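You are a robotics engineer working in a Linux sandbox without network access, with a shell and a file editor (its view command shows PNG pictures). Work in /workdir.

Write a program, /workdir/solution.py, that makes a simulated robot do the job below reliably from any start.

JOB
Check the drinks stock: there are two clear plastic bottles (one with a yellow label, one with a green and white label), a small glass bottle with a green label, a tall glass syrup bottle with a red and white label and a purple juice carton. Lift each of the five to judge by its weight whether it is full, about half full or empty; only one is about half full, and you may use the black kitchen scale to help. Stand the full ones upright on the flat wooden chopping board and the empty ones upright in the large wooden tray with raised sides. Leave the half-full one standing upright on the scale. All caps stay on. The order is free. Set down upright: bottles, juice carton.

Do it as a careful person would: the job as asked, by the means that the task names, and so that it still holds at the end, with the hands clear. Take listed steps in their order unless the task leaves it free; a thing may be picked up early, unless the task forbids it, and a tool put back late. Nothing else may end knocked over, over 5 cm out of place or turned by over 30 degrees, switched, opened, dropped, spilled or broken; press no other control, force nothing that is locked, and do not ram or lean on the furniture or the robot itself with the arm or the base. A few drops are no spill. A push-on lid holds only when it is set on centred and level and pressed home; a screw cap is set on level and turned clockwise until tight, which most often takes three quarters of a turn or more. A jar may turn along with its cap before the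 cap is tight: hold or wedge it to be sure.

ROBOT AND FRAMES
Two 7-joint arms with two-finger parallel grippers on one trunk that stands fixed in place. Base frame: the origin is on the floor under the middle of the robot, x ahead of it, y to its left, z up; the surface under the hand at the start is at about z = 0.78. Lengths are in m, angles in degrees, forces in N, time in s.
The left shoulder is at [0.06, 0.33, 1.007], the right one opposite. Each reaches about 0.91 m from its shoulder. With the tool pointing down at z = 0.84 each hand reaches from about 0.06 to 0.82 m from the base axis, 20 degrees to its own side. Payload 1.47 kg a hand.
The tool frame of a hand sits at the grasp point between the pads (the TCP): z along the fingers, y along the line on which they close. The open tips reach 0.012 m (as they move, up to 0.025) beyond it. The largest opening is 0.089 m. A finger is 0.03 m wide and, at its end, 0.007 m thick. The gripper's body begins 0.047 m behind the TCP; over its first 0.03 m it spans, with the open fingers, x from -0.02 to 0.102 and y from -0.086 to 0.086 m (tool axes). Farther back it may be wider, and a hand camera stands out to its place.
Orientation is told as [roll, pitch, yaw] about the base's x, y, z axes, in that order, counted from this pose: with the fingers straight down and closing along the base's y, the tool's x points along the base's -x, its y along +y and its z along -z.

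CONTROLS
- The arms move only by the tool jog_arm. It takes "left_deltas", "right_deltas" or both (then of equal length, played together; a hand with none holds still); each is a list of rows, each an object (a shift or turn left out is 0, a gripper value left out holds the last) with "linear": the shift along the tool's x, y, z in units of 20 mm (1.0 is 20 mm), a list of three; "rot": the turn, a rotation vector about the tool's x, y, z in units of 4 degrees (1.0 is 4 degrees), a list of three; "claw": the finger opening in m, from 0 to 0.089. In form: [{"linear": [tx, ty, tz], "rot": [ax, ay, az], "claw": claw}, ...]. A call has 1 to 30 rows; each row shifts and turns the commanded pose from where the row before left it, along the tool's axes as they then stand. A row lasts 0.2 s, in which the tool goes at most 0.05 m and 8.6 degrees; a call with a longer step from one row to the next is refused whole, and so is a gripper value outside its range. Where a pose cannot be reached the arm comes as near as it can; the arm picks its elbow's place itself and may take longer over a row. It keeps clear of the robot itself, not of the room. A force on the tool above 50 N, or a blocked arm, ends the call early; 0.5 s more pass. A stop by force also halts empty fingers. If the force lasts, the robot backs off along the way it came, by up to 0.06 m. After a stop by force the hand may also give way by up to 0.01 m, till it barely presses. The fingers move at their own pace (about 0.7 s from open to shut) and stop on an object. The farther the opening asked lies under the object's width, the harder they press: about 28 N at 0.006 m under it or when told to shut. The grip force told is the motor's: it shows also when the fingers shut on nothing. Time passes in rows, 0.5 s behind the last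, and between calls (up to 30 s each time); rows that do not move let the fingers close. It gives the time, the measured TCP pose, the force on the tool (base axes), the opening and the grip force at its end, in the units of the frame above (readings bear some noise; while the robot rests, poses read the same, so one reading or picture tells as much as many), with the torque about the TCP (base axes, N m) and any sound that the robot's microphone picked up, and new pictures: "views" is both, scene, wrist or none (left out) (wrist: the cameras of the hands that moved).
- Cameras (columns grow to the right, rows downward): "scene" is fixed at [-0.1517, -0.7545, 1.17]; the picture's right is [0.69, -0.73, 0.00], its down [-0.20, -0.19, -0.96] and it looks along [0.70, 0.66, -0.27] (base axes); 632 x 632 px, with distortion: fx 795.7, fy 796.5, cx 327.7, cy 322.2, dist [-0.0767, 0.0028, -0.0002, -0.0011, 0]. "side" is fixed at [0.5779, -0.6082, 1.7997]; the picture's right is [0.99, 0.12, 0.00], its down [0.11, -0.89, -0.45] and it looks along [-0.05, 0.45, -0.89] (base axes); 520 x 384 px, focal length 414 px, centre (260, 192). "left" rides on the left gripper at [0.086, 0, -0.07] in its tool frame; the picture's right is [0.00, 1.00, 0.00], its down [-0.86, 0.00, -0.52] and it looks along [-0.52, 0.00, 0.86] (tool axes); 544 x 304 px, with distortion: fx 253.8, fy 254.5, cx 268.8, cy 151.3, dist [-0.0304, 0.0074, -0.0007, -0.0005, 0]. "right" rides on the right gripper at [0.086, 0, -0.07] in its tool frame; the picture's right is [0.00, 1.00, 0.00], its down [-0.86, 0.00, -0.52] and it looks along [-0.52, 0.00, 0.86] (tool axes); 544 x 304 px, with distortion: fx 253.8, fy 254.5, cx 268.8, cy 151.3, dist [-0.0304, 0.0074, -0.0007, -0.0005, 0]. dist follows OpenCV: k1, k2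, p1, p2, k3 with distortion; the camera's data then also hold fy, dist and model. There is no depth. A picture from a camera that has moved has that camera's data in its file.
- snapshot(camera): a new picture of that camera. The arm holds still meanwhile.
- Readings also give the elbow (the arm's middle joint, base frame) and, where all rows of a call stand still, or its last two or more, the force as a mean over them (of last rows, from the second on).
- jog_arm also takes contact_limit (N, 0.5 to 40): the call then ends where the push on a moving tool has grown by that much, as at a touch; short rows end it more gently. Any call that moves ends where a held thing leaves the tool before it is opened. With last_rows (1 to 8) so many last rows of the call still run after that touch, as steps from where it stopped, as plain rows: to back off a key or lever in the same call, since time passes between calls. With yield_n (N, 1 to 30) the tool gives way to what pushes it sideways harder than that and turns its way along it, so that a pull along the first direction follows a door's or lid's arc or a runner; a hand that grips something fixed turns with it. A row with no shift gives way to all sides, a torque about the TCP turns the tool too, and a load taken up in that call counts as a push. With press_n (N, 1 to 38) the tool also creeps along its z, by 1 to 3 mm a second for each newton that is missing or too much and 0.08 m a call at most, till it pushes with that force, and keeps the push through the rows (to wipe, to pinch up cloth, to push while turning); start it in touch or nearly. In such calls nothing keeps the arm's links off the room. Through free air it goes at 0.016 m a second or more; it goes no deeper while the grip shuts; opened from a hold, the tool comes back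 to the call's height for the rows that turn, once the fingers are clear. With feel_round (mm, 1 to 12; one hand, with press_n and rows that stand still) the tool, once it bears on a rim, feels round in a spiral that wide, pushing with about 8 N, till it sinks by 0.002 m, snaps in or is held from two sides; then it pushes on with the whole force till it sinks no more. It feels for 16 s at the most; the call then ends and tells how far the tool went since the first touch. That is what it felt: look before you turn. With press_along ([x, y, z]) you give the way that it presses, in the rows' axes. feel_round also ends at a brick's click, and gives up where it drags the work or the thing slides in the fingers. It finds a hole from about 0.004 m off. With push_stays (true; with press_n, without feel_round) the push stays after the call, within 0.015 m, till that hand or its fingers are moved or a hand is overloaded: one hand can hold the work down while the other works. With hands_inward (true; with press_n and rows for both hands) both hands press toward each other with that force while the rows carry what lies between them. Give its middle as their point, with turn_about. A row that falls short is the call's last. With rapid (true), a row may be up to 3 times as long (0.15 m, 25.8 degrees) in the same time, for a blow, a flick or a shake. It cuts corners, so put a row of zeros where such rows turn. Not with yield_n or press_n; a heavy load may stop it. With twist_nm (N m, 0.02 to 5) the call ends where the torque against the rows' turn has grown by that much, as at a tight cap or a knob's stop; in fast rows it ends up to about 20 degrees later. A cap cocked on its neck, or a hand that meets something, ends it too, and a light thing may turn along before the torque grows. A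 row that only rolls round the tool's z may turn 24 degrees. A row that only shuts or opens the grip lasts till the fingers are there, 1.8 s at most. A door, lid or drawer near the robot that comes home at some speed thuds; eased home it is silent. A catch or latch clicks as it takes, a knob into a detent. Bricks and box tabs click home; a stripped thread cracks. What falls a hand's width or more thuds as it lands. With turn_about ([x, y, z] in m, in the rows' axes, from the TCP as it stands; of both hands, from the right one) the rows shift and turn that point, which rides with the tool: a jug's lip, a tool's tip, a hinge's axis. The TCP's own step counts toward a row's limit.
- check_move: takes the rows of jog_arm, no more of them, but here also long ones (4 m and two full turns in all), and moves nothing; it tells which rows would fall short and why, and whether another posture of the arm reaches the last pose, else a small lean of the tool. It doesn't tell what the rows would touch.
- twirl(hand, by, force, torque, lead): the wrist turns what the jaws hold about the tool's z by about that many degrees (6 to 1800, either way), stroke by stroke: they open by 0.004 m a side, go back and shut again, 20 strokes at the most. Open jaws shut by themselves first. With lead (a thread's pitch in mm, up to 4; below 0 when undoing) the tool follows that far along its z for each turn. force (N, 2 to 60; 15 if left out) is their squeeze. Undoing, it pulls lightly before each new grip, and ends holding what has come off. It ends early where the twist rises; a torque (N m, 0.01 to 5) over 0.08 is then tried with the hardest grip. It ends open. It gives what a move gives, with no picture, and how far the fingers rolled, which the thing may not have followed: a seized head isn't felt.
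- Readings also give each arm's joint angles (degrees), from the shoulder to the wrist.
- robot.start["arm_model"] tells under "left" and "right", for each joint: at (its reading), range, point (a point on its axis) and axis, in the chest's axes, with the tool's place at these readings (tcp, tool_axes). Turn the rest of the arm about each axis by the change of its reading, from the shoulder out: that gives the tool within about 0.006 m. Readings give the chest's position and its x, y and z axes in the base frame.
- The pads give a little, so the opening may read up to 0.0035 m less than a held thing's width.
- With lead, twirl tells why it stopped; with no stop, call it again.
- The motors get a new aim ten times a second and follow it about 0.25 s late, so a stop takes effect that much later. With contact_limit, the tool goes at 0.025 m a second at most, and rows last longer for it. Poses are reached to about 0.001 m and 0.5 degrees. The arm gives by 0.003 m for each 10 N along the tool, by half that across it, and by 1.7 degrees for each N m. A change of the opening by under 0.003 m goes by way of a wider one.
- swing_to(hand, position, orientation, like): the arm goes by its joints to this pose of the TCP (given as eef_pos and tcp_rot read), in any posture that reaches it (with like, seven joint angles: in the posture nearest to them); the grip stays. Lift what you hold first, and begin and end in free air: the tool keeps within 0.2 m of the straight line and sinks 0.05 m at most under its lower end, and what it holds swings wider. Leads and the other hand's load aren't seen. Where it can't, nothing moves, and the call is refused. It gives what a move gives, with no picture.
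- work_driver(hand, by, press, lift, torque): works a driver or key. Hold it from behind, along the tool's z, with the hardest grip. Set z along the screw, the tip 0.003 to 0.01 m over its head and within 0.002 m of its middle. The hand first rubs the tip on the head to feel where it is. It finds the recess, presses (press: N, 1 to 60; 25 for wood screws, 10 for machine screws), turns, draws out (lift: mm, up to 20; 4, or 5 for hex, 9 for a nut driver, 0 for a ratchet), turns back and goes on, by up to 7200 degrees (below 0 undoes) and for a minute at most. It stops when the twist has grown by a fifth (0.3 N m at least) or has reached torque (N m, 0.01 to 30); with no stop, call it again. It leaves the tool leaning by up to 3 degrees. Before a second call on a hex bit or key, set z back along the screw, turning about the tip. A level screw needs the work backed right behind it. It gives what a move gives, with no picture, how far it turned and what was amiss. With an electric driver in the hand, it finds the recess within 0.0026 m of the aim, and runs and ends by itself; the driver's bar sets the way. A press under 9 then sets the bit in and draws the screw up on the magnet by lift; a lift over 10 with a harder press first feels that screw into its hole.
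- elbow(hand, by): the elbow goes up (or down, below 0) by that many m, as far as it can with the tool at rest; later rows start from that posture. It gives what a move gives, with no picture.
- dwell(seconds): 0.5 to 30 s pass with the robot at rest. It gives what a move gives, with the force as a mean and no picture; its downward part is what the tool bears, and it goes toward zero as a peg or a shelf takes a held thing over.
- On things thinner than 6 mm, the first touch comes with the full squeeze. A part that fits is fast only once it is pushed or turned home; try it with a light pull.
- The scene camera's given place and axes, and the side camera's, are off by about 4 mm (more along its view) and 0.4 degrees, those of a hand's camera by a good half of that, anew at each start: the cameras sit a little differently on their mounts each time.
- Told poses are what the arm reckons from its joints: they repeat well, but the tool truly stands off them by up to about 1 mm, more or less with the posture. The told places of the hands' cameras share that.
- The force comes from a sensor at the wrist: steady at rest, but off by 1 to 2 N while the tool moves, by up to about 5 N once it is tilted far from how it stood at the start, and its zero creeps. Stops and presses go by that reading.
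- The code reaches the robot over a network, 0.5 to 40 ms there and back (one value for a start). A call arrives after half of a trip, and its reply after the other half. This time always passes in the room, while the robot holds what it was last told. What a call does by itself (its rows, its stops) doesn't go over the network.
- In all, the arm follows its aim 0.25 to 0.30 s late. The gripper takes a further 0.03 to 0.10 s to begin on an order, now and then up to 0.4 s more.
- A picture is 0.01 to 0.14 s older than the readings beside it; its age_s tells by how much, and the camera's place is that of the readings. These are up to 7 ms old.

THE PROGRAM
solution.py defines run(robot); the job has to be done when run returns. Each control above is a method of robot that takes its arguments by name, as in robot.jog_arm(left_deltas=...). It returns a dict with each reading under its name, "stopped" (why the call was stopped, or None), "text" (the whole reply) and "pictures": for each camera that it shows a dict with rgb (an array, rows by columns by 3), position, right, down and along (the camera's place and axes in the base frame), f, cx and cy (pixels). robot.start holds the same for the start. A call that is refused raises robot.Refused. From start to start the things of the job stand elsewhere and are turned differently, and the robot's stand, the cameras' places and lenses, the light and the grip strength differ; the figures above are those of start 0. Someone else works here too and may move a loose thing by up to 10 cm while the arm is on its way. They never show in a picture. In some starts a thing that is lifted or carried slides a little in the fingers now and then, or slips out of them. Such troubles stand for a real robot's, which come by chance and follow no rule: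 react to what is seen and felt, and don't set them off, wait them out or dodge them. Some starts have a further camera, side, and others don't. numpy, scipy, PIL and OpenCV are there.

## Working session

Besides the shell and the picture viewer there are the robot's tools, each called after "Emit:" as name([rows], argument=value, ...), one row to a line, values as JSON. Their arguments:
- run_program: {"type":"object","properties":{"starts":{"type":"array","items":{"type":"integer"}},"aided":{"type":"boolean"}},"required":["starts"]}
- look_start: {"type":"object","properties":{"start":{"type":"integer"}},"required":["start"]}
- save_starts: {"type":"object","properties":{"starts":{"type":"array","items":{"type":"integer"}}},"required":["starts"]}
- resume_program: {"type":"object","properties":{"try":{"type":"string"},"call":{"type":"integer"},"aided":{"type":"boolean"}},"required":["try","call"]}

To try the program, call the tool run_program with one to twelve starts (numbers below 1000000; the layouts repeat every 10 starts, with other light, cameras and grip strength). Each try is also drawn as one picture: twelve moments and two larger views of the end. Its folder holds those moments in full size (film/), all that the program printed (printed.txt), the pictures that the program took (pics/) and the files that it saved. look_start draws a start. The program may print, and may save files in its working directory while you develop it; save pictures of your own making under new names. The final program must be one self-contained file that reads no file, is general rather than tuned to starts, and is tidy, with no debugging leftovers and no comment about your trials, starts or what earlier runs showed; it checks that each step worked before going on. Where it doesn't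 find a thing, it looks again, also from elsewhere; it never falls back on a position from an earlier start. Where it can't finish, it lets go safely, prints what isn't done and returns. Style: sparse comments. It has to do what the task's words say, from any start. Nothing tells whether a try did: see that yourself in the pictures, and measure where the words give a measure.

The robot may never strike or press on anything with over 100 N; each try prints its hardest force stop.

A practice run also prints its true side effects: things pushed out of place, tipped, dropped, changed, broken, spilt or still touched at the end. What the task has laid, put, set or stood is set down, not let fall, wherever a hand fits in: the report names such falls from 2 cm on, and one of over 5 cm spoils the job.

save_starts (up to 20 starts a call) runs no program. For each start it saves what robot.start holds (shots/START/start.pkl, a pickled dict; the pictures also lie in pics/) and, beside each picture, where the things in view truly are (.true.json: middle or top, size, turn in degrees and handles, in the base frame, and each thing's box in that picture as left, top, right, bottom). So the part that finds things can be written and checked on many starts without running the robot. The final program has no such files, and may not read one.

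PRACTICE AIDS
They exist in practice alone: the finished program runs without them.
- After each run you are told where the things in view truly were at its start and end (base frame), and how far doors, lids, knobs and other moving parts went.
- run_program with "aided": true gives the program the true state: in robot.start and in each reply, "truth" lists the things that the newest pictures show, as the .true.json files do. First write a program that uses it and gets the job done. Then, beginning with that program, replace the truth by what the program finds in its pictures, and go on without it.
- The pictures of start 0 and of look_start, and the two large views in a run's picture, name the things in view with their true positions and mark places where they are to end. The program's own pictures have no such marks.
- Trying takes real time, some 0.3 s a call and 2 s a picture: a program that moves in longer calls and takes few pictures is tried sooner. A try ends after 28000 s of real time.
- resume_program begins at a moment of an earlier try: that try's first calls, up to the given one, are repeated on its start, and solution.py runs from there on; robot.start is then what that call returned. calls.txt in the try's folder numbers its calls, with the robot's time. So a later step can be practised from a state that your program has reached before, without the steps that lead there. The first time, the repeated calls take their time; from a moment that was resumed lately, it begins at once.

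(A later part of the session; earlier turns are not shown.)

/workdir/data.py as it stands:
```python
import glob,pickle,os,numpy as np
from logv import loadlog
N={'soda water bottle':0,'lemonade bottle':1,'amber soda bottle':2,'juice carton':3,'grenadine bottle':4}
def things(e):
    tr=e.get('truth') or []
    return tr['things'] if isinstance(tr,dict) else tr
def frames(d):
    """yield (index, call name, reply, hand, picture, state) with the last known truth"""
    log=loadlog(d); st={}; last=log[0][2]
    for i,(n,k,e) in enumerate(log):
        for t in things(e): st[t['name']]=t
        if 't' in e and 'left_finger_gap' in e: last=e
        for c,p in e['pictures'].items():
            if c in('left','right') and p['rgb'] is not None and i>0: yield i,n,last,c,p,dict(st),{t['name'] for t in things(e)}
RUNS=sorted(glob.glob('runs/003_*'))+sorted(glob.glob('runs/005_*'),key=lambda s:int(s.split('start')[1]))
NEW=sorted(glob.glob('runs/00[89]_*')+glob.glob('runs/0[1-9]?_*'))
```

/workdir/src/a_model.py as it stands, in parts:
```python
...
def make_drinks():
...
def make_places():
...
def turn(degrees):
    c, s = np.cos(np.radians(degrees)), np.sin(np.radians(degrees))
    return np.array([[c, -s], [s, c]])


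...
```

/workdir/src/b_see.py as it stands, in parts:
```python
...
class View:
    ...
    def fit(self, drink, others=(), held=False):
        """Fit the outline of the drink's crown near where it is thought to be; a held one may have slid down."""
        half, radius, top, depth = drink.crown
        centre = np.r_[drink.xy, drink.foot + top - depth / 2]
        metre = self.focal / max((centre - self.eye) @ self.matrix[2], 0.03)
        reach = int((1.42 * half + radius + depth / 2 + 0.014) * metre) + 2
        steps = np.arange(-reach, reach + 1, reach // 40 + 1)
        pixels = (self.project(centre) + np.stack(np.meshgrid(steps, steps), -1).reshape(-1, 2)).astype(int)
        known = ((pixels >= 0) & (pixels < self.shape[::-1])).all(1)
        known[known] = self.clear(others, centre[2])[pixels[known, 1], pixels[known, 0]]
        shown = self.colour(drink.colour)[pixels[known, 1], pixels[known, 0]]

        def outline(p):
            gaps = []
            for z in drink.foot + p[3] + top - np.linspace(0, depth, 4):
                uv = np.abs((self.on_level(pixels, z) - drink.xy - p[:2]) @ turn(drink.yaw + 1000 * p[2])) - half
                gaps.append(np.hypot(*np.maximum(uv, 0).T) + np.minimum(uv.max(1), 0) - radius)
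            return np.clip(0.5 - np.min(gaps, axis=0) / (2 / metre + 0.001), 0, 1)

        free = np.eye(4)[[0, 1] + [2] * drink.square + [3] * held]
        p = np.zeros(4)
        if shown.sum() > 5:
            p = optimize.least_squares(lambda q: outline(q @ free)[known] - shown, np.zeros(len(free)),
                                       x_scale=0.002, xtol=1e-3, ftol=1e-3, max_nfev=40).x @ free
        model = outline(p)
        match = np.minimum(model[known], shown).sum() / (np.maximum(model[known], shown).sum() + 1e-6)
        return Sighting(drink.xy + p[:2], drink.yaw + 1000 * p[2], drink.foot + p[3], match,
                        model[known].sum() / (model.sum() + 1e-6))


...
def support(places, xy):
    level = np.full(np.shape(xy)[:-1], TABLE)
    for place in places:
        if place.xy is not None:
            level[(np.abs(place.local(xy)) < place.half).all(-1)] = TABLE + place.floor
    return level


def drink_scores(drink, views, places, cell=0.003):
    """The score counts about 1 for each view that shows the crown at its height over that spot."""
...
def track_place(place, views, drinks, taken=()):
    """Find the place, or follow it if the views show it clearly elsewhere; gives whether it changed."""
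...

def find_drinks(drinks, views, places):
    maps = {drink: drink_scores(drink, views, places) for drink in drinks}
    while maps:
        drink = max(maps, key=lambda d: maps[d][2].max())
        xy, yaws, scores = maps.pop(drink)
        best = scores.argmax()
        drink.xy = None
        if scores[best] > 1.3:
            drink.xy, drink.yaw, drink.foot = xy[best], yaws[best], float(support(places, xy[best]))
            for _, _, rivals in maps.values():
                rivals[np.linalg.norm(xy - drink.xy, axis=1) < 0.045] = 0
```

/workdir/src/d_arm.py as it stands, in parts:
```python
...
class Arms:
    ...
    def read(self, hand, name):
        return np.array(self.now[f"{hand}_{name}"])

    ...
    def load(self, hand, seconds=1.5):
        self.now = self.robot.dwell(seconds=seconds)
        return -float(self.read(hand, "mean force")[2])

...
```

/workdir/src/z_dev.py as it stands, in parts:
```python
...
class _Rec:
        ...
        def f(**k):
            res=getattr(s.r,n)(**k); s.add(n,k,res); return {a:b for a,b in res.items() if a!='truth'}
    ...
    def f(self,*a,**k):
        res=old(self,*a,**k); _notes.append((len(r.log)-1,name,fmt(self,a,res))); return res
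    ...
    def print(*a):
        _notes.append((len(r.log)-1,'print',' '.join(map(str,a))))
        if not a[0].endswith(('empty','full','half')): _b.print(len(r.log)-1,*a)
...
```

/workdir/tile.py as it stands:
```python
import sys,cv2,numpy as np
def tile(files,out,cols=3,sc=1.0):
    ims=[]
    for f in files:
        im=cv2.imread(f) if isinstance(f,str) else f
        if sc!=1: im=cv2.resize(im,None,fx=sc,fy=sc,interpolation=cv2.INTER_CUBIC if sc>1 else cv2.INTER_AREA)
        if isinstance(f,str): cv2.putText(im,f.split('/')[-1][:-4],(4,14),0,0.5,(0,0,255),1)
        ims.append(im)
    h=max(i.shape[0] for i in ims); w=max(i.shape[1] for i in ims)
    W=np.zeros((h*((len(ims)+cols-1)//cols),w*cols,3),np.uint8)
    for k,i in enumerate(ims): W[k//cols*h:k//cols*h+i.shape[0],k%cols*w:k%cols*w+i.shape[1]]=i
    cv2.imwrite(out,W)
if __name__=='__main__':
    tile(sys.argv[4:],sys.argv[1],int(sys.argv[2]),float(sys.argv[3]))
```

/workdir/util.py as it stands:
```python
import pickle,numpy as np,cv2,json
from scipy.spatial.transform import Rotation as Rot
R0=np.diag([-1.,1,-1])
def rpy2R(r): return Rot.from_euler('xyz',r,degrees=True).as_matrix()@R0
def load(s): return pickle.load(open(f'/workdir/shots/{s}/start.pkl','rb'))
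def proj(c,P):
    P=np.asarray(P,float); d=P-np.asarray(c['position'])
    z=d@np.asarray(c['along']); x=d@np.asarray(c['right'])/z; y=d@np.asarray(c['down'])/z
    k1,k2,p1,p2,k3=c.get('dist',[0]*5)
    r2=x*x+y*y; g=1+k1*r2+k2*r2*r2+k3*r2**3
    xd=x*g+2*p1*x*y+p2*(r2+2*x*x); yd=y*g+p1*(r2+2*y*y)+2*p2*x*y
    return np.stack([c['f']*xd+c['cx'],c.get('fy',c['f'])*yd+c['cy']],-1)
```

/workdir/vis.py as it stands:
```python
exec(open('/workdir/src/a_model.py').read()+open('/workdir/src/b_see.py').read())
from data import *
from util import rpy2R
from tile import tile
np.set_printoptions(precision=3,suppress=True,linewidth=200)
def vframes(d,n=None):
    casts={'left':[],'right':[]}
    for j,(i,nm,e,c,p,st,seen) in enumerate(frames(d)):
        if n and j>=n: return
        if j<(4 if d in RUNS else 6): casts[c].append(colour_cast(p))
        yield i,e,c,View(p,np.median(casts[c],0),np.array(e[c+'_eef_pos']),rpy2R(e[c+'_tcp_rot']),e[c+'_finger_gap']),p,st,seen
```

```bash
cd /workdir && cat > t6.py <<'E'
from vis import *
import sys
# PET identity: scores of both models at both true places
for d in (sys.argv[1:] or NEW):
    F=list(vframes(d,6)); st=F[-1][5]; V=[f[3] for f in F]
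    D=make_drinks(); P=make_places(); taken=[]
    for k in('empty','full','half'):
        track_place(P[k],V,D,taken); taken.append(P[k])
    out=[]
    for k in (0,1):
        xy,yaw,sc=drink_scores(D[k],V,P.values())
        for nm in ('soda water bottle','lemonade bottle'):
            c=np.array(st[nm]['centre'][:2]); near=np.linalg.norm(xy-c,axis=1)<0.05; j=np.where(near,sc,-9).argmax()
            out.append('model%d@%s %.2f (%2.0f)'%(k,nm[:4],sc[j],np.linalg.norm(xy[j]-c)*1000))
    print(d[-3:],' | '.join(out))
E
python t6.py; python - <<'E'
import pickle,numpy as np
np.set_printoptions(precision=3,suppress=True,linewidth=220)
for s in (23,24):
    for n in pickle.load(open(f'/workdir/runs/010_start{s}/notes.pkl','rb')):
        if n[1] in('survey','choose','print'): print(n)
E
```

```text
t20 model0@soda 3.05 ( 5) | model0@lemo 3.27 ( 5) | model1@soda 1.87 ( 9) | model1@lemo 3.78 ( 5)
t21 model0@soda 2.84 ( 7) | model0@lemo 3.47 ( 4) | model1@soda 1.75 ( 0) | model1@lemo 3.64 ( 4)
t22 model0@soda 2.43 ( 2) | model0@lemo 2.83 ( 3) | model1@soda 2.07 ( 5) | model1@lemo 4.09 ( 1)
t20 model0@soda 3.14 ( 5) | model0@lemo 3.24 ( 5) | model1@soda 1.92 ( 7) | model1@lemo 3.71 ( 5)
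t23 model0@soda 3.16 ( 2) | model0@lemo 3.73 ( 6) | model1@soda 1.89 ( 2) | model1@lemo 3.71 ( 1)
t24 model0@soda 3.03 ( 3) | model0@lemo 3.29 ( 1) | model1@soda 1.86 ( 4) | model1@lemo 3.17 ( 4)
t25 model0@soda 3.01 ( 4) | model0@lemo 2.67 ( 0) | model1@soda 1.85 ( 5) | model1@lemo 3.32 ( 0)
t26 model0@soda 2.55 ( 3) | model0@lemo 4.10 ( 1) | model1@soda 1.59 (13) | model1@lemo 4.18 ( 3)
t27 model0@soda 2.77 ( 6) | model0@lemo 3.16 ( 4) | model1@soda 1.61 (15) | model1@lemo 3.43 ( 4)
(14, 'survey', [('plastic bottle with the green label', array([ 0.604, -0.106]), np.float64(0.0)), ('plastic bottle with the yellow label', array([ 0.472, -0.118]), np.float64(0.0)), ('small glass bottle', array([ 0.688, -0.007]), np.float64(0.0)), ('juice carton', array([ 0.694, -0.112]), np.float64(80.0)), ('syrup bottle', array([ 0.844, -0.043]), np.float64(0.0)), ('board', array([0.46, 0.3 ]), np.float64(102.0)), ('scale', array([0.47 , 0.035]), np.float64(0.0)), ('tray', array([ 0.58, -0.37]), np.float64(6.0))])
(14, 'choose', ('plastic bottle with the yellow label', 'right', array([ 0.472, -0.118,  1.006, 27.229, 40.   ]), np.float64(0.12)))
(27, 'print', 'plastic bottle with the yellow label: 29 g, empty')
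(36, 'choose', ('plastic bottle with the green label', 'right', array([ 0.604, -0.106,  0.987, -7.62 , 40.   ]), np.float64(0.29)))
(48, 'print', 'plastic bottle with the green label: 27 g, empty')
(57, 'choose', ('juice carton', 'right', array([  0.694,  -0.112,   0.986, -10.   ,  40.   ]), np.float64(0.33)))
(69, 'print', 'juice carton: 319 g, full')
(79, 'choose', ('small glass bottle', 'right', array([ 0.688, -0.007,  0.935, 27.218, 40.   ]), np.float64(0.41)))
(91, 'print', 'small glass bottle: 333 g, full')
(101, 'choose', ('syrup bottle', 'right', array([ 0.844, -0.043,  1.03 , 20.106, 56.   ]), np.float64(0.16)))
(113, 'print', 'syrup bottle: 1101 g, half')
(123, 'print', 'Setback: the syrup bottle is not where it was')
(133, 'survey', [('plastic bottle with the green label', array([ 0.505, -0.34 ]), np.float64(0.0)), ('plastic bottle with the yellow label', array([ 0.658, -0.4  ]), np.float64(0.0)), ('small glass bottle', array([0.403, 0.365]), np.float64(0.0)), ('juice carton', array([0.478, 0.236]), np.float64(50.0)), ('syrup bottle', array([0.481, 0.026]), np.float64(0.0)), ('board', array([0.46, 0.3 ]), np.float64(102.0)), ('scale', array([0.47 , 0.035]), np.float64(0.0)), ('tray', array([ 0.58, -0.37]), np.float64(6.0))])
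(133, 'choose', None)
(134, 'print', 'All five drinks stand where they belong.')
(14, 'survey', [('plastic bottle with the green label', array([ 0.541, -0.16 ]), np.float64(0.0)), ('plastic bottle with the yellow label', array([ 0.445, -0.172]), np.float64(0.0)), ('small glass bottle', array([ 0.739, -0.049]), np.float64(0.0)), ('juice carton', array([ 0.757, -0.16 ]), np.float64(60.0)), ('syrup bottle', array([ 0.862, -0.115]), np.float64(0.0)), ('board', array([0.455, 0.255]), np.float64(99.0)), ('scale', array([ 0.47 , -0.015]), np.float64(0.0)), ('tray', array([ 0.555, -0.39 ]), np.float64(0.0))])
(14, 'choose', ('plastic bottle with the yellow label', 'right', array([ 0.445, -0.172,  1.006, 22.313, 40.   ]), np.float64(0.09)))
(27, 'print', 'plastic bottle with the yellow label: 42 g, empty')
(36, 'choose', ('plastic bottle with the green label', 'right', array([ 0.541, -0.16 ,  0.987, 19.465, 40.   ]), np.float64(0.09)))
(48, 'print', 'plastic bottle with the green label: 42 g, empty')
(57, 'choose', ('juice carton', 'right', array([ 0.757, -0.16 ,  0.986, 60.   , 40.   ]), np.float64(0.63)))
(69, 'print', 'juice carton: 328 g, full')
(79, 'choose', ('small glass bottle', 'right', array([ 0.739, -0.049,  0.935, 22.482, 40.   ]), np.float64(0.3)))
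(91, 'print', 'small glass bottle: 362 g, full')
(100, 'choose', ('syrup bottle', 'right', array([ 0.862, -0.115,  1.03 , 15.007, 56.   ]), np.float64(0.16)))
(112, 'print', 'syrup bottle: 1098 g, half')
(121, 'choose', None)
(130, 'survey', [('plastic bottle with the green label', array([ 0.481, -0.349]), np.float64(0.0)), ('plastic bottle with the yellow label', array([ 0.631, -0.43 ]), np.float64(0.0)), ('small glass bottle', array([0.466, 0.191]), np.float64(0.0)), ('juice carton', array([0.445, 0.323]), np.float64(60.0)), ('syrup bottle', array([ 0.49 , -0.007]), np.float64(0.0)), ('board', array([0.455, 0.255]), np.float64(99.0)), ('scale', array([ 0.47 , -0.015]), np.float64(0.0)), ('tray', array([ 0.555, -0.39 ]), np.float64(0.0))])
(130, 'choose', None)
(131, 'print', 'All five drinks stand where they belong.')
```

```bash
cd /workdir && cat logv.py && python logv.py runs/010_start26 95 135 right | cut -c1-260
```

```text
import pickle,sys,glob,os,json,numpy as np,cv2
def loadlog(d,pics=True):
    log=pickle.load(open(f'{d}/log.pkl','rb'))
    if pics:
        files={}
        for f in sorted(glob.glob(f'{d}/pics/*.png')):
            im=cv2.imread(f)[:,:,::-1]; files[int(im.astype(np.int64).sum())]=(f,im)
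        for n,k,e in log:
            for c,p in e['pictures'].items():
                p['file'],p['rgb']=files.get(p['sum'],(None,None))
    return log
if __name__=='__main__':
    d,t0,t1,h=sys.argv[1],float(sys.argv[2]),float(sys.argv[3]),sys.argv[4]
    for i,(n,k,e) in enumerate(loadlog(d)):
        if 't' in e and t0<=e['t']<=t1:
            print(i,n,e['t'],e[h+'_eef_pos'],e[h+'_tcp_rot'],'F',e[h+'_contact_force'],'M',e[h+'_moment'],e[h+'_finger_gap'],e[h+'_gripper_force'],[os.path.basename(p['file'] or '') for p in e['pictures'].values()],(e['stopped'] or '')[:110],[x for x in e if 'sound' in x or 'hear' in x])
57 jog_arm 95.6 [0.5902, -0.2395, 1.1601] [0.1, 39.9, -170.3] F [0.0, -0.2, -0.2] M [0.04, 0.01, -0.01] 0.0889 0.0 []  []
59 jog_arm 98.5 [0.659, -0.0495, 1.1599] [-0.2, 39.7, 179.8] F [0.0, 0.0, 0.1] M [0.02, 0.02, -0.02] 0.0889 0.0 []  []
61 jog_arm 100.8 [0.6739, -0.0499, 1.0619] [-0.2, 40.2, 179.8] F [-0.2, 0.0, 0.2] M [0.01, 0.01, -0.02] 0.0889 0.1 []  []
63 jog_arm 103.4 [0.6866, -0.0506, 0.9846] [0.4, 40.2, -179.8] F [0.3, 0.0, 0.3] M [0.02, 0.08, -0.01] 0.0889 0.1 []  []
65 dwell 105.5 [0.6865, -0.0505, 0.9849] [0.4, 40.2, -179.8] F [0.1, -0.2, 0.2] M [0.03, 0.04, 0.0] 0.0889 0.0 []  []
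66 jog_arm 106.8 [0.6863, -0.0501, 0.9851] [0.4, 40.2, -179.8] F [-0.1, 0.0, 0.4] M [0.03, 0.04, 0.01] 0.0675 28.0 []  []
68 jog_arm 108.7 [0.6871, -0.05, 1.0211] [-0.2, 40.0, 179.8] F [0.1, -0.1, -2.7] M [0.02, 0.06, -0.02] 0.0675 27.4 []  []
69 dwell 110.7 [0.6871, -0.0501, 1.021] [-0.2, 40.0, 179.8] F [0.0, -0.2, -2.8] M [0.03, 0.05, -0.01] 0.0675 27.4 []  []
72 jog_arm 117.3 [0.4246, 0.2681, 1.0496] [-0.1, 39.8, -121.2] F [0.3, -0.3, -3.3] M [0.03, 0.02, 0.02] 0.0675 27.8 []  []
75 jog_arm 120.8 [0.4248, 0.2684, 1.0242] [-0.1, 39.8, -121.2] F [0.3, -0.2, -1.8] M [0.03, 0.01, 0.0] 0.0675 27.3 [] stopped in row 11 (right hand): the force on the tool changed by as much as was asked; the commanded pose now  []
76 jog_arm 121.9 [0.4249, 0.2685, 1.0242] [-0.1, 39.9, -121.2] F [0.5, -0.2, -1.7] M [0.03, 0.01, 0.02] 0.0675 27.6 [] stopped in row 3 (right hand): the force on the tool changed by as much as was asked; the commanded pose now l []
77 jog_arm 123.0 [0.4248, 0.2686, 1.0242] [-0.1, 39.9, -121.2] F [0.4, -0.1, 0.1] M [0.02, 0.04, 0.02] 0.0733 0.1 []  []
78 jog_arm 125.0 [0.4247, 0.2687, 1.0027] [-0.1, 39.9, -121.2] F [0.4, -0.1, 0.3] M [0.0, 0.05, 0.01] 0.0733 0.1 []  []
79 jog_arm 126.2 [0.4247, 0.2686, 1.0028] [-0.1, 39.9, -121.7] F [0.2, -0.1, 0.2] M [0.01, 0.02, 0.0] 0.0889 0.1 []  []
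80 jog_arm 128.9 [0.4088, 0.2423, 1.1594] [0.5, 40.2, -120.9] F [0.4, 0.1, -0.1] M [0.02, 0.04, 0.01] 0.0889 0.1 []  []
```

```bash
cd /workdir && cat > slides.py <<'E'
import sys,pickle,numpy as np
from data import *
short=lambda n:n.split()[0][:5]
for d in (sys.argv[1:] or RUNS+NEW):
    log=pickle.load(open(d+'/log.pkl','rb')); last=log[0][2]; st={}; held={}; out=[]; pos={}
    for i,(n,k,e) in enumerate(log):
        if 'left_finger_gap' in e and 't' in e: last=e
        for h in('left','right'):
            if last[h+'_gripper_force']<5 and h in held:
                nm,z0,ser,t0=held.pop(h); out.append(f"{short(nm)}{ser}"); pos.pop(nm,None)
        for t in things(e):
            if t['name'] not in N and t['name'] not in('board','tray','kitchen scale'): continue
            c=np.array(t['centre'] if 'centre' in t else t['top'])
            inhand=False
            for h in('left','right'):
                p=np.array(last[h+'_eef_pos'])
                if t['name'] in N and last[h+'_gripper_force']>5 and np.linalg.norm(p[:2]-c[:2])<0.04:
                    inhand=True
                    if h not in held: held[h]=(t['name'],p[2]-c[2],[],last['t'])
                    else: held[h][2].append(int(round(1000*(p[2]-c[2]-held[h][1]))))
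            if not inhand:
                if t['name'] in pos and np.linalg.norm(pos[t['name']]-c)>0.004: out.append(f"<<{i} MOVED {t['name']} {np.round(c-pos[t['name']],3)}>>")
                pos[t['name']]=c
    print(d[5:],' '.join(out))
E
python slides.py
```

```text
003_start0 lemon[1, 0, 0, 1, 1, 0, 0] soda[1, 0, 0, 0, 0, 0, 0] juice[0, 1, 1, 0, 0, 0, 0] amber[0, 0, 0, 0, 0, 0, 0] grena[0, 0, 0, 0, 0, 0, 0]
003_start1 soda[1, 0, 0, 0, 0, 0, 0] lemon[0, 0, 0, 0, 0, 0, 0] amber[0, 1, 1, 0, 0, 0, 0] grena[0, -1, -1, 0, 0, 0, 0] juice[0, 0, 0, 0, 0, 0, 0]
003_start2 soda[1, 0, 0, 0, 0, 0, 0] amber[0, 1, 1, 1, 1, 0, 0] lemon[1, 0, 0, 0, 0, 0, 0] juice[1, 1, 1, 1, 0, 0, 0, 0] grena[0, 0, 0, 0, 0, 1, 1]
005_start3 soda[1, 0, 0, 0, 0, 0, 0] lemon[1, 1, 1, 0, 0, 0, 0] juice[0, -1, -1, -1, -1, -1, -1, -1] amber[1, 0, 0, 1, 1, 0, 0] grena[0, 0, 0, 0, 0, 1, 1]
005_start4 soda[0, 0, 0, -1, -1, -1, -1] lemon[1, 0, 0, 1, 1, 0, 0] juice[1, 1, 1, 6, 6, 6, 6, 6] amber[0, 1, 1, 12, 12, 12, 12] grena[0, 0, 0, 4, 4, 4, 4]
005_start5 lemon[1, 1, 1, 1, 1, 0, 0] soda[-1, 0, 0, -1, -1, -1, -1] juice[18, 18, 18, 23, 23, 23, 23] amber[0, 0, 0, 1, 1, 1, 0, 1] grena[10, 10, 10, 10, 10, 10, 10] <<87 MOVED grenadine bottle [ 0.006 -0.006 -0.001]>>
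005_start6 soda[1, 1, 1, 0, 0, 0, 0] lemon[-1, -1, -1, 0, 0, -1, -1] juice[0, 1, 1, 5, 5, 4, 4] amber[46, 45, 45] amber[1, 0, 0, 15, 15, 14, 14] grena[0, 0, 0, 0, 0, 1, 1]
005_start7 lemon[1, 1, 1, 1, 1, 0, 0] juice[1, 1, 1, 0, 0, 1, 0, 0] amber[-1, -1, -1, 0, -1, -1, -1] soda[1, 0, 0, 0, 0, 0, 0] grena[0, 0, 0, 5, 6, 6, 6]
005_start8 soda[0, 0, 0, 0, 0, -1, -1] lemon[1, 1, 1, 0, 0, 0, 0] juice[0, 0, 0, 0, 0, 0, 0] amber[1, 1, 1, 0, 0, 0, 0] grena[0, 0, 0, 1, 1, 1, 1]
005_start9 lemon[1, 1, 1, 1, 1, 0, 0] amber[1, 0, 1, 0, 0, 0, 0] soda[1, 1, 1, 1, 1, 0, 0] juice[0, 0, 0, 1, 1, 0, 0] grena[0, 0, 0, 0, 0, 1, 1]
005_start10 lemon[0, 0, 0, 1, 1, 1, 1] soda[1, 1, 1, 1, 1, 0, 0] juice[-1, -1, -1, -2, -2, -1, -1] amber[0, 1, 1, 0, 0, 0, 0] grena[0, 0, 0, 1, 1, 2, 2]
005_start11 soda[0, 0, 0, 1, 1, 1, 1] lemon[0, 1, 1, 1, 1, 0, 0] amber[0, 1, 1, 11, 11, 10, 10] grena[0, 0, 0, 0, 0, 0, 0] juice[0, 1, 1, 0, 3, 4, 3, 3]
005_start12 soda[1, 0, 0, 1, 1, 0, 0] amber[0, 0, 0, 0, 0, 0, 0] juice[1, 0, 0, 1, 1, 0, 0] lemon[1, 1, 1, 1, 1, 0, 0] grena[0, 0, 0, 0, 0, 0, 0]
008_start20 
008_start21 soda[0, 0, 0, 0, 0, 1, 1, 1, 0] lemon[0, 0, 0, 0, 0, 0, 0, 1, 0] amber[0, 0, 0, 0, 0, 0, 0, 0, 0] juice[0, 1, 1, 1, 1, 1, 0, 0, 0, 0] grena[0, 0, -1, -1, -1, 0, 0, 0, 0]
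008_start22 soda[0, 0, 0, 0, 0, 0, 0, 0, 0] amber[0, 0, 1, 1, 1, 0, 0, 0, 0] lemon[0, 1, 0, 0, 0, 1, 1, 1, 0] juice[0, 0, 0, 0, 0, 1, 1, 1, 0] grena[0, 0, 0, 0, 0, 0, 0, 0, 1]
010_start20 soda[0, 0, 0, 0, 0, 0, 0, 0, 0] lemon[0, 0, 0, 0, 0, 0, 0, 0, 0] juice[0, 0, 0, 0, 0, 6, 6, 6, 5] amber[0, 0, 0, 0, 0, 0, 0, 0, 0] grena[0, 0, 0, 0, 0, 0, 0, 0, 0]
010_start23 soda[0, 0, -1, -1, -1, -1, -1, -1, -1] lemon[0, 0, 1, 1, 1, 0, 0, 0, 0, 0] juice[0, 0, 0, 0, 0, 2, 2, 2, 1] amber[0, 0, 0, 0, 0, 3, 3, 3, 3] grena[0, 10, 10, 10, 10, 11, 11, 11, 11] <<120 MOVED grenadine bottle [-0.006 -0.006 -0.001]>>
010_start24 soda[0, 0, 0, 0, 0, 1, 1, 1, 0] lemon[0, 1, 0, 0, 0, 0, 0, 0, 0, -1] juice[0, 0, 1, 1, 1, 0, 0, 0, 0, 0] amber[0, 1, 1, 1, 1, 1, 1, 0, 0] grena[0, 0, 0, 0, 0, 1, 1, 1, 0]
010_start25 lemon[0, 0, 1, 1, 1, 1, 1, 1, 0] soda[0, 1, 1, 1, 1, 1, 1, 0, 1] juice[0, 1, 0, 0, 0, 1, 1, 1, 0] amber[0, 0, 1, 1, 1, 0, 1, 1, 1, 0] grena[0, 0, -1, -1, 0, 1, 1, 0, 0]
010_start26 soda[0, 0, 0, 0, 0, 0, 0, 0, 0] lemon[0, 1, 0, 0, 0, 0, 0, 0, -1] juice[0, 23, 23, 23, 23, 24, 24, 24, 23, 23] amber[0, 0, 0, 0, 0, 13, 12, 12, 12, 13] grena[0, 0, 0, 0, 0, 0, 0, 0, 1]
010_start27 lemon[0, 1, 0, 0, 0, 1, 1, 1, 0] juice[0, 0, 0, 0, 0, 0, 7, 7, 7, 7] amber[0, -1, -1, -1, -1, 0, 0, 0, -1] soda[0, 1, 0, 0, 0, 1, 1, 1, 0] grena[0, 11, 11, 11, 11, 11, 11, 11, 11]
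```

```bash
cd /workdir && python logv.py runs/010_start23 165 200 right | cut -c1-230; python - <<'E'
import pickle
from data import *
log=pickle.load(open('runs/010_start23/log.pkl','rb'))
for i,(n,k,e) in enumerate(log):
    if 105<=i<=133:
        for t in things(e):
            if 'grena' in t['name']: print(i,n,t['centre'],t['tilt'],t.get('yaw'))
E
```

```text
106 jog_arm 165.4 [0.8405, -0.0461, 1.0304] [-0.3, 56.2, -160.2] F [-0.6, -0.9, 0.2] M [0.08, -0.04, 0.07] 0.0884 0.0 []  []
108 dwell 167.6 [0.8404, -0.0461, 1.0306] [-0.4, 56.2, -160.2] F [-0.7, -0.8, 0.0] M [0.09, -0.06, 0.06] 0.0884 0.0 []  []
109 jog_arm 169.2 [0.8405, -0.0464, 1.0307] [-0.4, 56.3, -160.3] F [-0.2, -1.8, 0.2] M [0.11, -0.04, 0.07] 0.0265 27.8 []  []
111 jog_arm 171.1 [0.8403, -0.046, 1.0608] [-0.2, 55.6, -160.1] F [-0.5, -1.0, -10.7] M [0.09, -0.08, 0.08] 0.0265 28.2 []  []
112 dwell 173.1 [0.84, -0.0461, 1.0609] [-0.3, 55.7, -160.1] F [-0.4, -1.0, -10.7] M [0.08, -0.06, 0.08] 0.0265 27.8 []  []
115 jog_arm 179.3 [0.4881, 0.0354, 1.1] [0.4, 56.0, -139.5] F [-0.4, -0.5, -11.0] M [0.15, -0.1, 0.01] 0.0265 28.1 []  []
118 jog_arm 183.7 [0.4871, 0.0357, 1.0611] [-0.3, 56.2, -139.6] F [-0.2, -1.8, -9.3] M [0.08, -0.17, 0.07] 0.0265 27.9 [] stopped in row 16 (right hand): the force on the tool changed by as much as was asked; the commanded pose no
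119 jog_arm 185.3 [0.4883, 0.0359, 1.0609] [-0.2, 56.2, -139.5] F [-0.6, -1.7, -3.8] M [0.1, -0.09, 0.08] 0.032 0.1 []  []
120 jog_arm 186.7 [0.4875, 0.035, 1.0562] [-0.4, 56.3, -139.6] F [-0.2, -1.5, -0.4] M [0.18, -0.06, 0.1] 0.032 0.0 [] stopped in row 4 (right hand): the force on the tool changed by as much as was asked; the commanded pose now l [
121 jog_arm 188.1 [0.4875, 0.0351, 1.0564] [0.2, 55.9, -139.1] F [-0.5, -1.5, 2.2] M [0.1, 0.0, 0.07] 0.0884 0.0 []  []
122 jog_arm 191.1 [0.4636, 0.016, 1.158] [0.2, 56.2, -139.2] F [-0.2, -0.9, -0.2] M [0.11, -0.05, 0.05] 0.0884 0.0 []  []
124 jog_arm 192.4 [0.464, 0.0156, 1.2005] [0.3, 56.2, -139.2] F [0.1, -0.9, -0.4] M [0.12, -0.03, 0.07] 0.0884 0.0 []  []
125 jog_arm 195.6 [0.3994, -0.2403, 1.2984] [-0.3, 28.4, -170.3] F [-0.4, -0.6, -0.1] M [0.08, -0.05, 0.03] 0.0884 0.1 []  []
128 jog_arm 198.1 [0.5603, -0.1988, 1.3093] [-0.2, 35.7, -165.1] F [-0.3, -0.6, -0.3] M [0.08, -0.06, 0.03] 0.0884 0.1 []  []
105 snapshot [0.842, -0.046, 0.929] 0 69.0
106 jog_arm [0.842, -0.046, 0.929] 0 69.0
107 snapshot [0.842, -0.046, 0.929] 0 69.0
108 dwell [0.842, -0.046, 0.929] 0 69.0
109 jog_arm [0.842, -0.046, 0.929] 0 69.0
110 snapshot [0.842, -0.046, 0.929] 0 69.0
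111 jog_arm [0.84, -0.045, 0.949] 1 66.0
112 dwell [0.839, -0.045, 0.949] 1 66.0
113 snapshot [0.839, -0.045, 0.949] 1 66.0
114 check_move [0.839, -0.045, 0.949] 1 66.0
115 jog_arm [0.487, 0.032, 0.987] 3 85.0
116 snapshot [0.487, 0.032, 0.987] 3 85.0
117 snapshot [0.487, 0.032, 0.987] 3 85.0
118 jog_arm [0.486, 0.033, 0.948] 3 85.0
119 jog_arm [0.485, 0.034, 0.948] 3 85.0
120 jog_arm [0.479, 0.028, 0.947] 0 85.0
121 jog_arm [0.479, 0.028, 0.947] 0 85.0
122 jog_arm [0.479, 0.028, 0.947] 0 85.0
123 snapshot [0.479, 0.028, 0.947] 0 85.0
124 jog_arm [0.479, 0.028, 0.947] 0 85.0
125 jog_arm [0.479, 0.028, 0.947] 0 85.0
126 snapshot [0.479, 0.028, 0.947] 0 85.0
127 snapshot [0.479, 0.028, 0.947] 0 85.0
128 jog_arm [0.479, 0.028, 0.947] 0 85.0
129 snapshot [0.479, 0.028, 0.947] 0 85.0
130 snapshot [0.479, 0.028, 0.947] 0 85.0
131 jog_arm [0.479, 0.028, 0.947] 0 85.0
132 snapshot [0.479, 0.028, 0.947] 0 85.0
133 snapshot [0.479, 0.028, 0.947] 0 85.0
```

View /workdir/runs/010_start26/film.png

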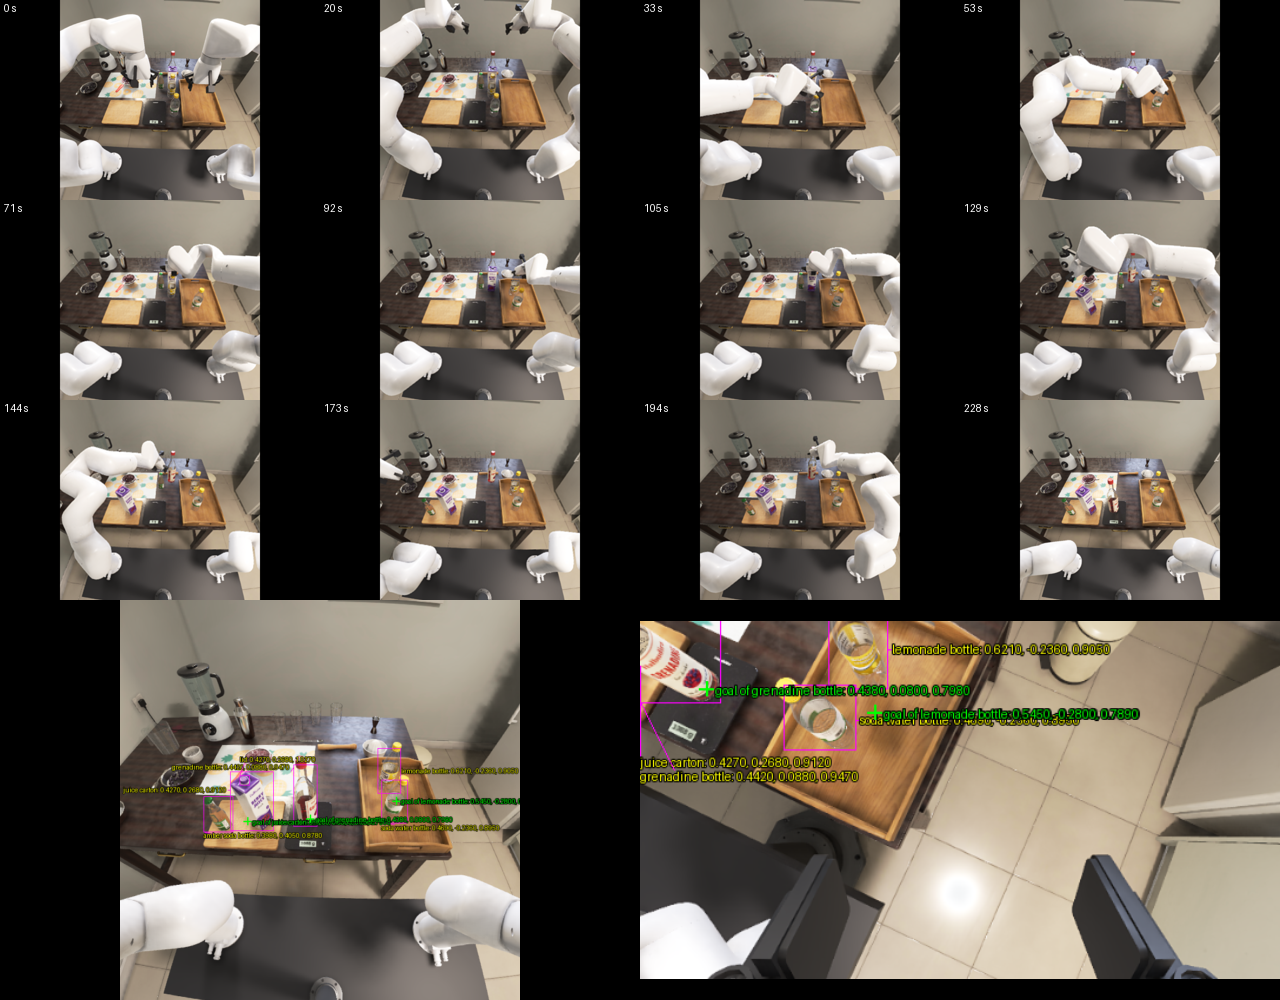

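```bash
cd /workdir && python - <<'E'
s=open('src/b_see.py').read()
old=s[s.index("        free = np.eye(4)[[0, 1]"):s.index("        model = outline(p)")]
new='''        free = np.eye(4)[[3] if held else [0, 1] + [2] * drink.square]

        def errors(q):
            return outline(q @ free)[known] - shown

        p = np.zeros(4)
        if shown.sum() > 5:
            guesses = np.arange(-0.03, 0.02, 0.003)[:, None] if held else [np.zeros(len(free))]
            guess = min(guesses, key=lambda q: np.linalg.norm(errors(q)))
            p = optimize.least_squares(errors, guess, x_scale=0.002, xtol=1e-3, ftol=1e-3, max_nfev=40).x @ free
'''
s=s.replace(old,new)
old=s[s.index("def find_drinks"):]
new='''def find_drinks(drinks, views, places):
    """Each drink claims its best free spot; two with caps alike are tried in both orders."""
    maps = {drink: drink_scores(drink, views, places) for drink in drinks}

    def claims(order):
        found = {}
        for drink in order:
            xy, yaws, scores = maps[drink]
            for _, spot, _ in found.values():
                scores = scores * (np.linalg.norm(xy - spot, axis=1) > 0.045)
            best = scores.argmax()
            if scores[best] > 1.3:
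                found[drink] = scores[best], xy[best], yaws[best]
        return found

    found = max(claims(drinks), claims(drinks[::-1]), key=lambda f: sum(score for score, _, _ in f.values()))
    for drink in drinks:
        drink.xy = None
        if drink in found:
            _, drink.xy, drink.yaw = found[drink]
            drink.foot = float(support(places, drink.xy))


'''
s=s.replace(old,new)
open('src/b_see.py','w').write(s)
E
cat > t7.py <<'E'
from vis import *
import sys
from scipy.spatial.transform import Rotation
def pose_of(e,h):
    ax=rpy2R(e[h+'_tcp_rot']); return np.r_[e[h+'_eef_pos'],np.degrees([np.arctan2(ax[0,1],-ax[1,1]),np.arctan2(ax[2,0],-ax[2,2])])]
err={}
for d in (sys.argv[1:] or NEW[1:]):
    ref={}; out=''
    for i,e,c,v,p,st,seen in vframes(d):
        if e[c+'_gripper_force']<5: ref.pop(c,None); continue
        po=pose_of(e,c)
        nm=min(N,key=lambda n:np.linalg.norm(np.array(st[n]['centre'][:2])-po[:2])); dr=make_drinks()[N[nm]]
        tfoot=st[nm]['centre'][2]-(dr.height-0.004)/2
        if c not in ref:
            dr.xy,dr.yaw,dr.foot=po[:2],po[3],0.78
            f=v.fit(dr); dr.xy,dr.yaw=f.xy,f.yaw; g=v.fit(dr,held=True)
            ref[c]=((f.xy-po[:2])@turn(po[3]),f.yaw-po[3],g.foot-po[2],tfoot-po[2],0.78-po[2])
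            out+=f' |{nm[:5]} m{f.match:.2f} b{(g.foot-0.78)*1000:.0f}'
        else:
            o,y,z,tz,z0=ref[c]; dr.xy,dr.yaw,dr.foot=po[:2]+turn(po[3])@o,po[3]+y,po[2]+z0
            g=v.fit(dr,held=True); est=z-(g.foot-po[2]); tr=tz-(tfoot-po[2])
            out+=f' {est*1000:.0f}/{tr*1000:.0f}({g.match:.2f})'; err.setdefault(nm,[]).append(est-tr)
    print(d[-3:],out)
for k,v in err.items(): print(k,np.round(1000*np.array([np.mean(v),np.std(v),np.abs(v).max()]),1))
E
python t7.py
```

```text
t21  |soda  m0.84 b-3 -0/0(0.84) -3/1(0.84) |lemon m0.92 b0 0/-0(0.91) 2/-0(0.95) |amber m0.94 b0 0/0(0.95) 0/0(0.94) |juice m0.91 b0 0/1(0.91) 0/0(0.84) |grena m0.95 b0 0/-1(0.92) 0/-0(0.92)
t22  |soda  m0.96 b0 0/-0(0.96) 0/0(0.92) |amber m0.95 b0 0/1(0.95) 0/0(0.95) |lemon m0.92 b-2 1/0(0.93) 0/1(0.88) |juice m0.94 b0 0/0(0.94) -3/1(0.91) |grena m0.91 b-2 0/0(0.97) -0/0(0.95)
t20  |soda  m0.75 b-2 -0/0(0.85) -2/0(0.55) |lemon m0.93 b0 0/-0(0.93) 0/-0(0.91) |juice m0.95 b-3 -3/0(0.92) 6/6(0.88) |amber m0.93 b0 0/-0(0.93) 3/-0(0.91) |grena m0.88 b-2 1/-0(0.94) 0/-0(0.92)
t23  |soda  m0.96 b0 0/-1(0.96) 2/-1(0.93) |lemon m0.97 b0 0/1(0.97) 0/0(0.97) |juice m0.94 b2 2/0(0.94) 8/2(0.88) |amber m0.95 b0 0/0(0.95) 0/3(0.93) |grena m0.94 b0 10/10(0.93) 7/11(0.80)
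t24  |soda  m0.97 b0 0/0(0.96) 3/1(0.96) |lemon m0.98 b0 0/0(0.98) 0/0(0.96) |juice m0.92 b3 0/1(0.90) -0/0(0.87) |amber m0.95 b0 0/1(0.96) 0/1(0.94) |grena m0.95 b0 0/-0(0.94) 3/1(0.89)
t25  |lemon m0.92 b-2 -0/1(0.92) 1/1(0.92) |soda  m0.91 b-2 -2/1(0.89) 1/1(0.94) |juice m0.95 b0 0/0(0.94) 9/1(0.88) |amber m0.93 b-4 -0/1(0.94) 2/1(0.93) |grena m0.91 b0 0/-1(0.91) 0/1(0.88)
t26  |soda  m0.94 b-2 1/0(0.95) -2/0(0.94) |lemon m0.93 b-2 -0/0(0.93) -2/0(0.93) |juice m0.96 b0 24/23(0.95) 25/24(0.88) |amber m0.94 b0 0/-0(0.92) 13/12(0.93) |grena m0.83 b-2 1/0(0.87) 1/0(0.87)
t27  |lemon m0.94 b-2 0/0(0.96) 0/1(0.95) |juice m0.92 b-4 -1/-0(0.94) 8/7(0.85) |amber m0.95 b0 2/-1(0.94) 0/-0(0.93) |soda  m0.91 b-6 -1/0(0.93) 0/1(0.91) |grena m0.89 b-2 17/11(0.89) 16/11(0.89)
soda water bottle [-0.3  1.7  3.5]
lemonade bottle [-0.1  0.9  2.1]
amber soda bottle [0.1 1.5 3.5]
juice carton [0.5 2.8 7.9]
grenadine bottle [0.8 2.3 5.9]
```

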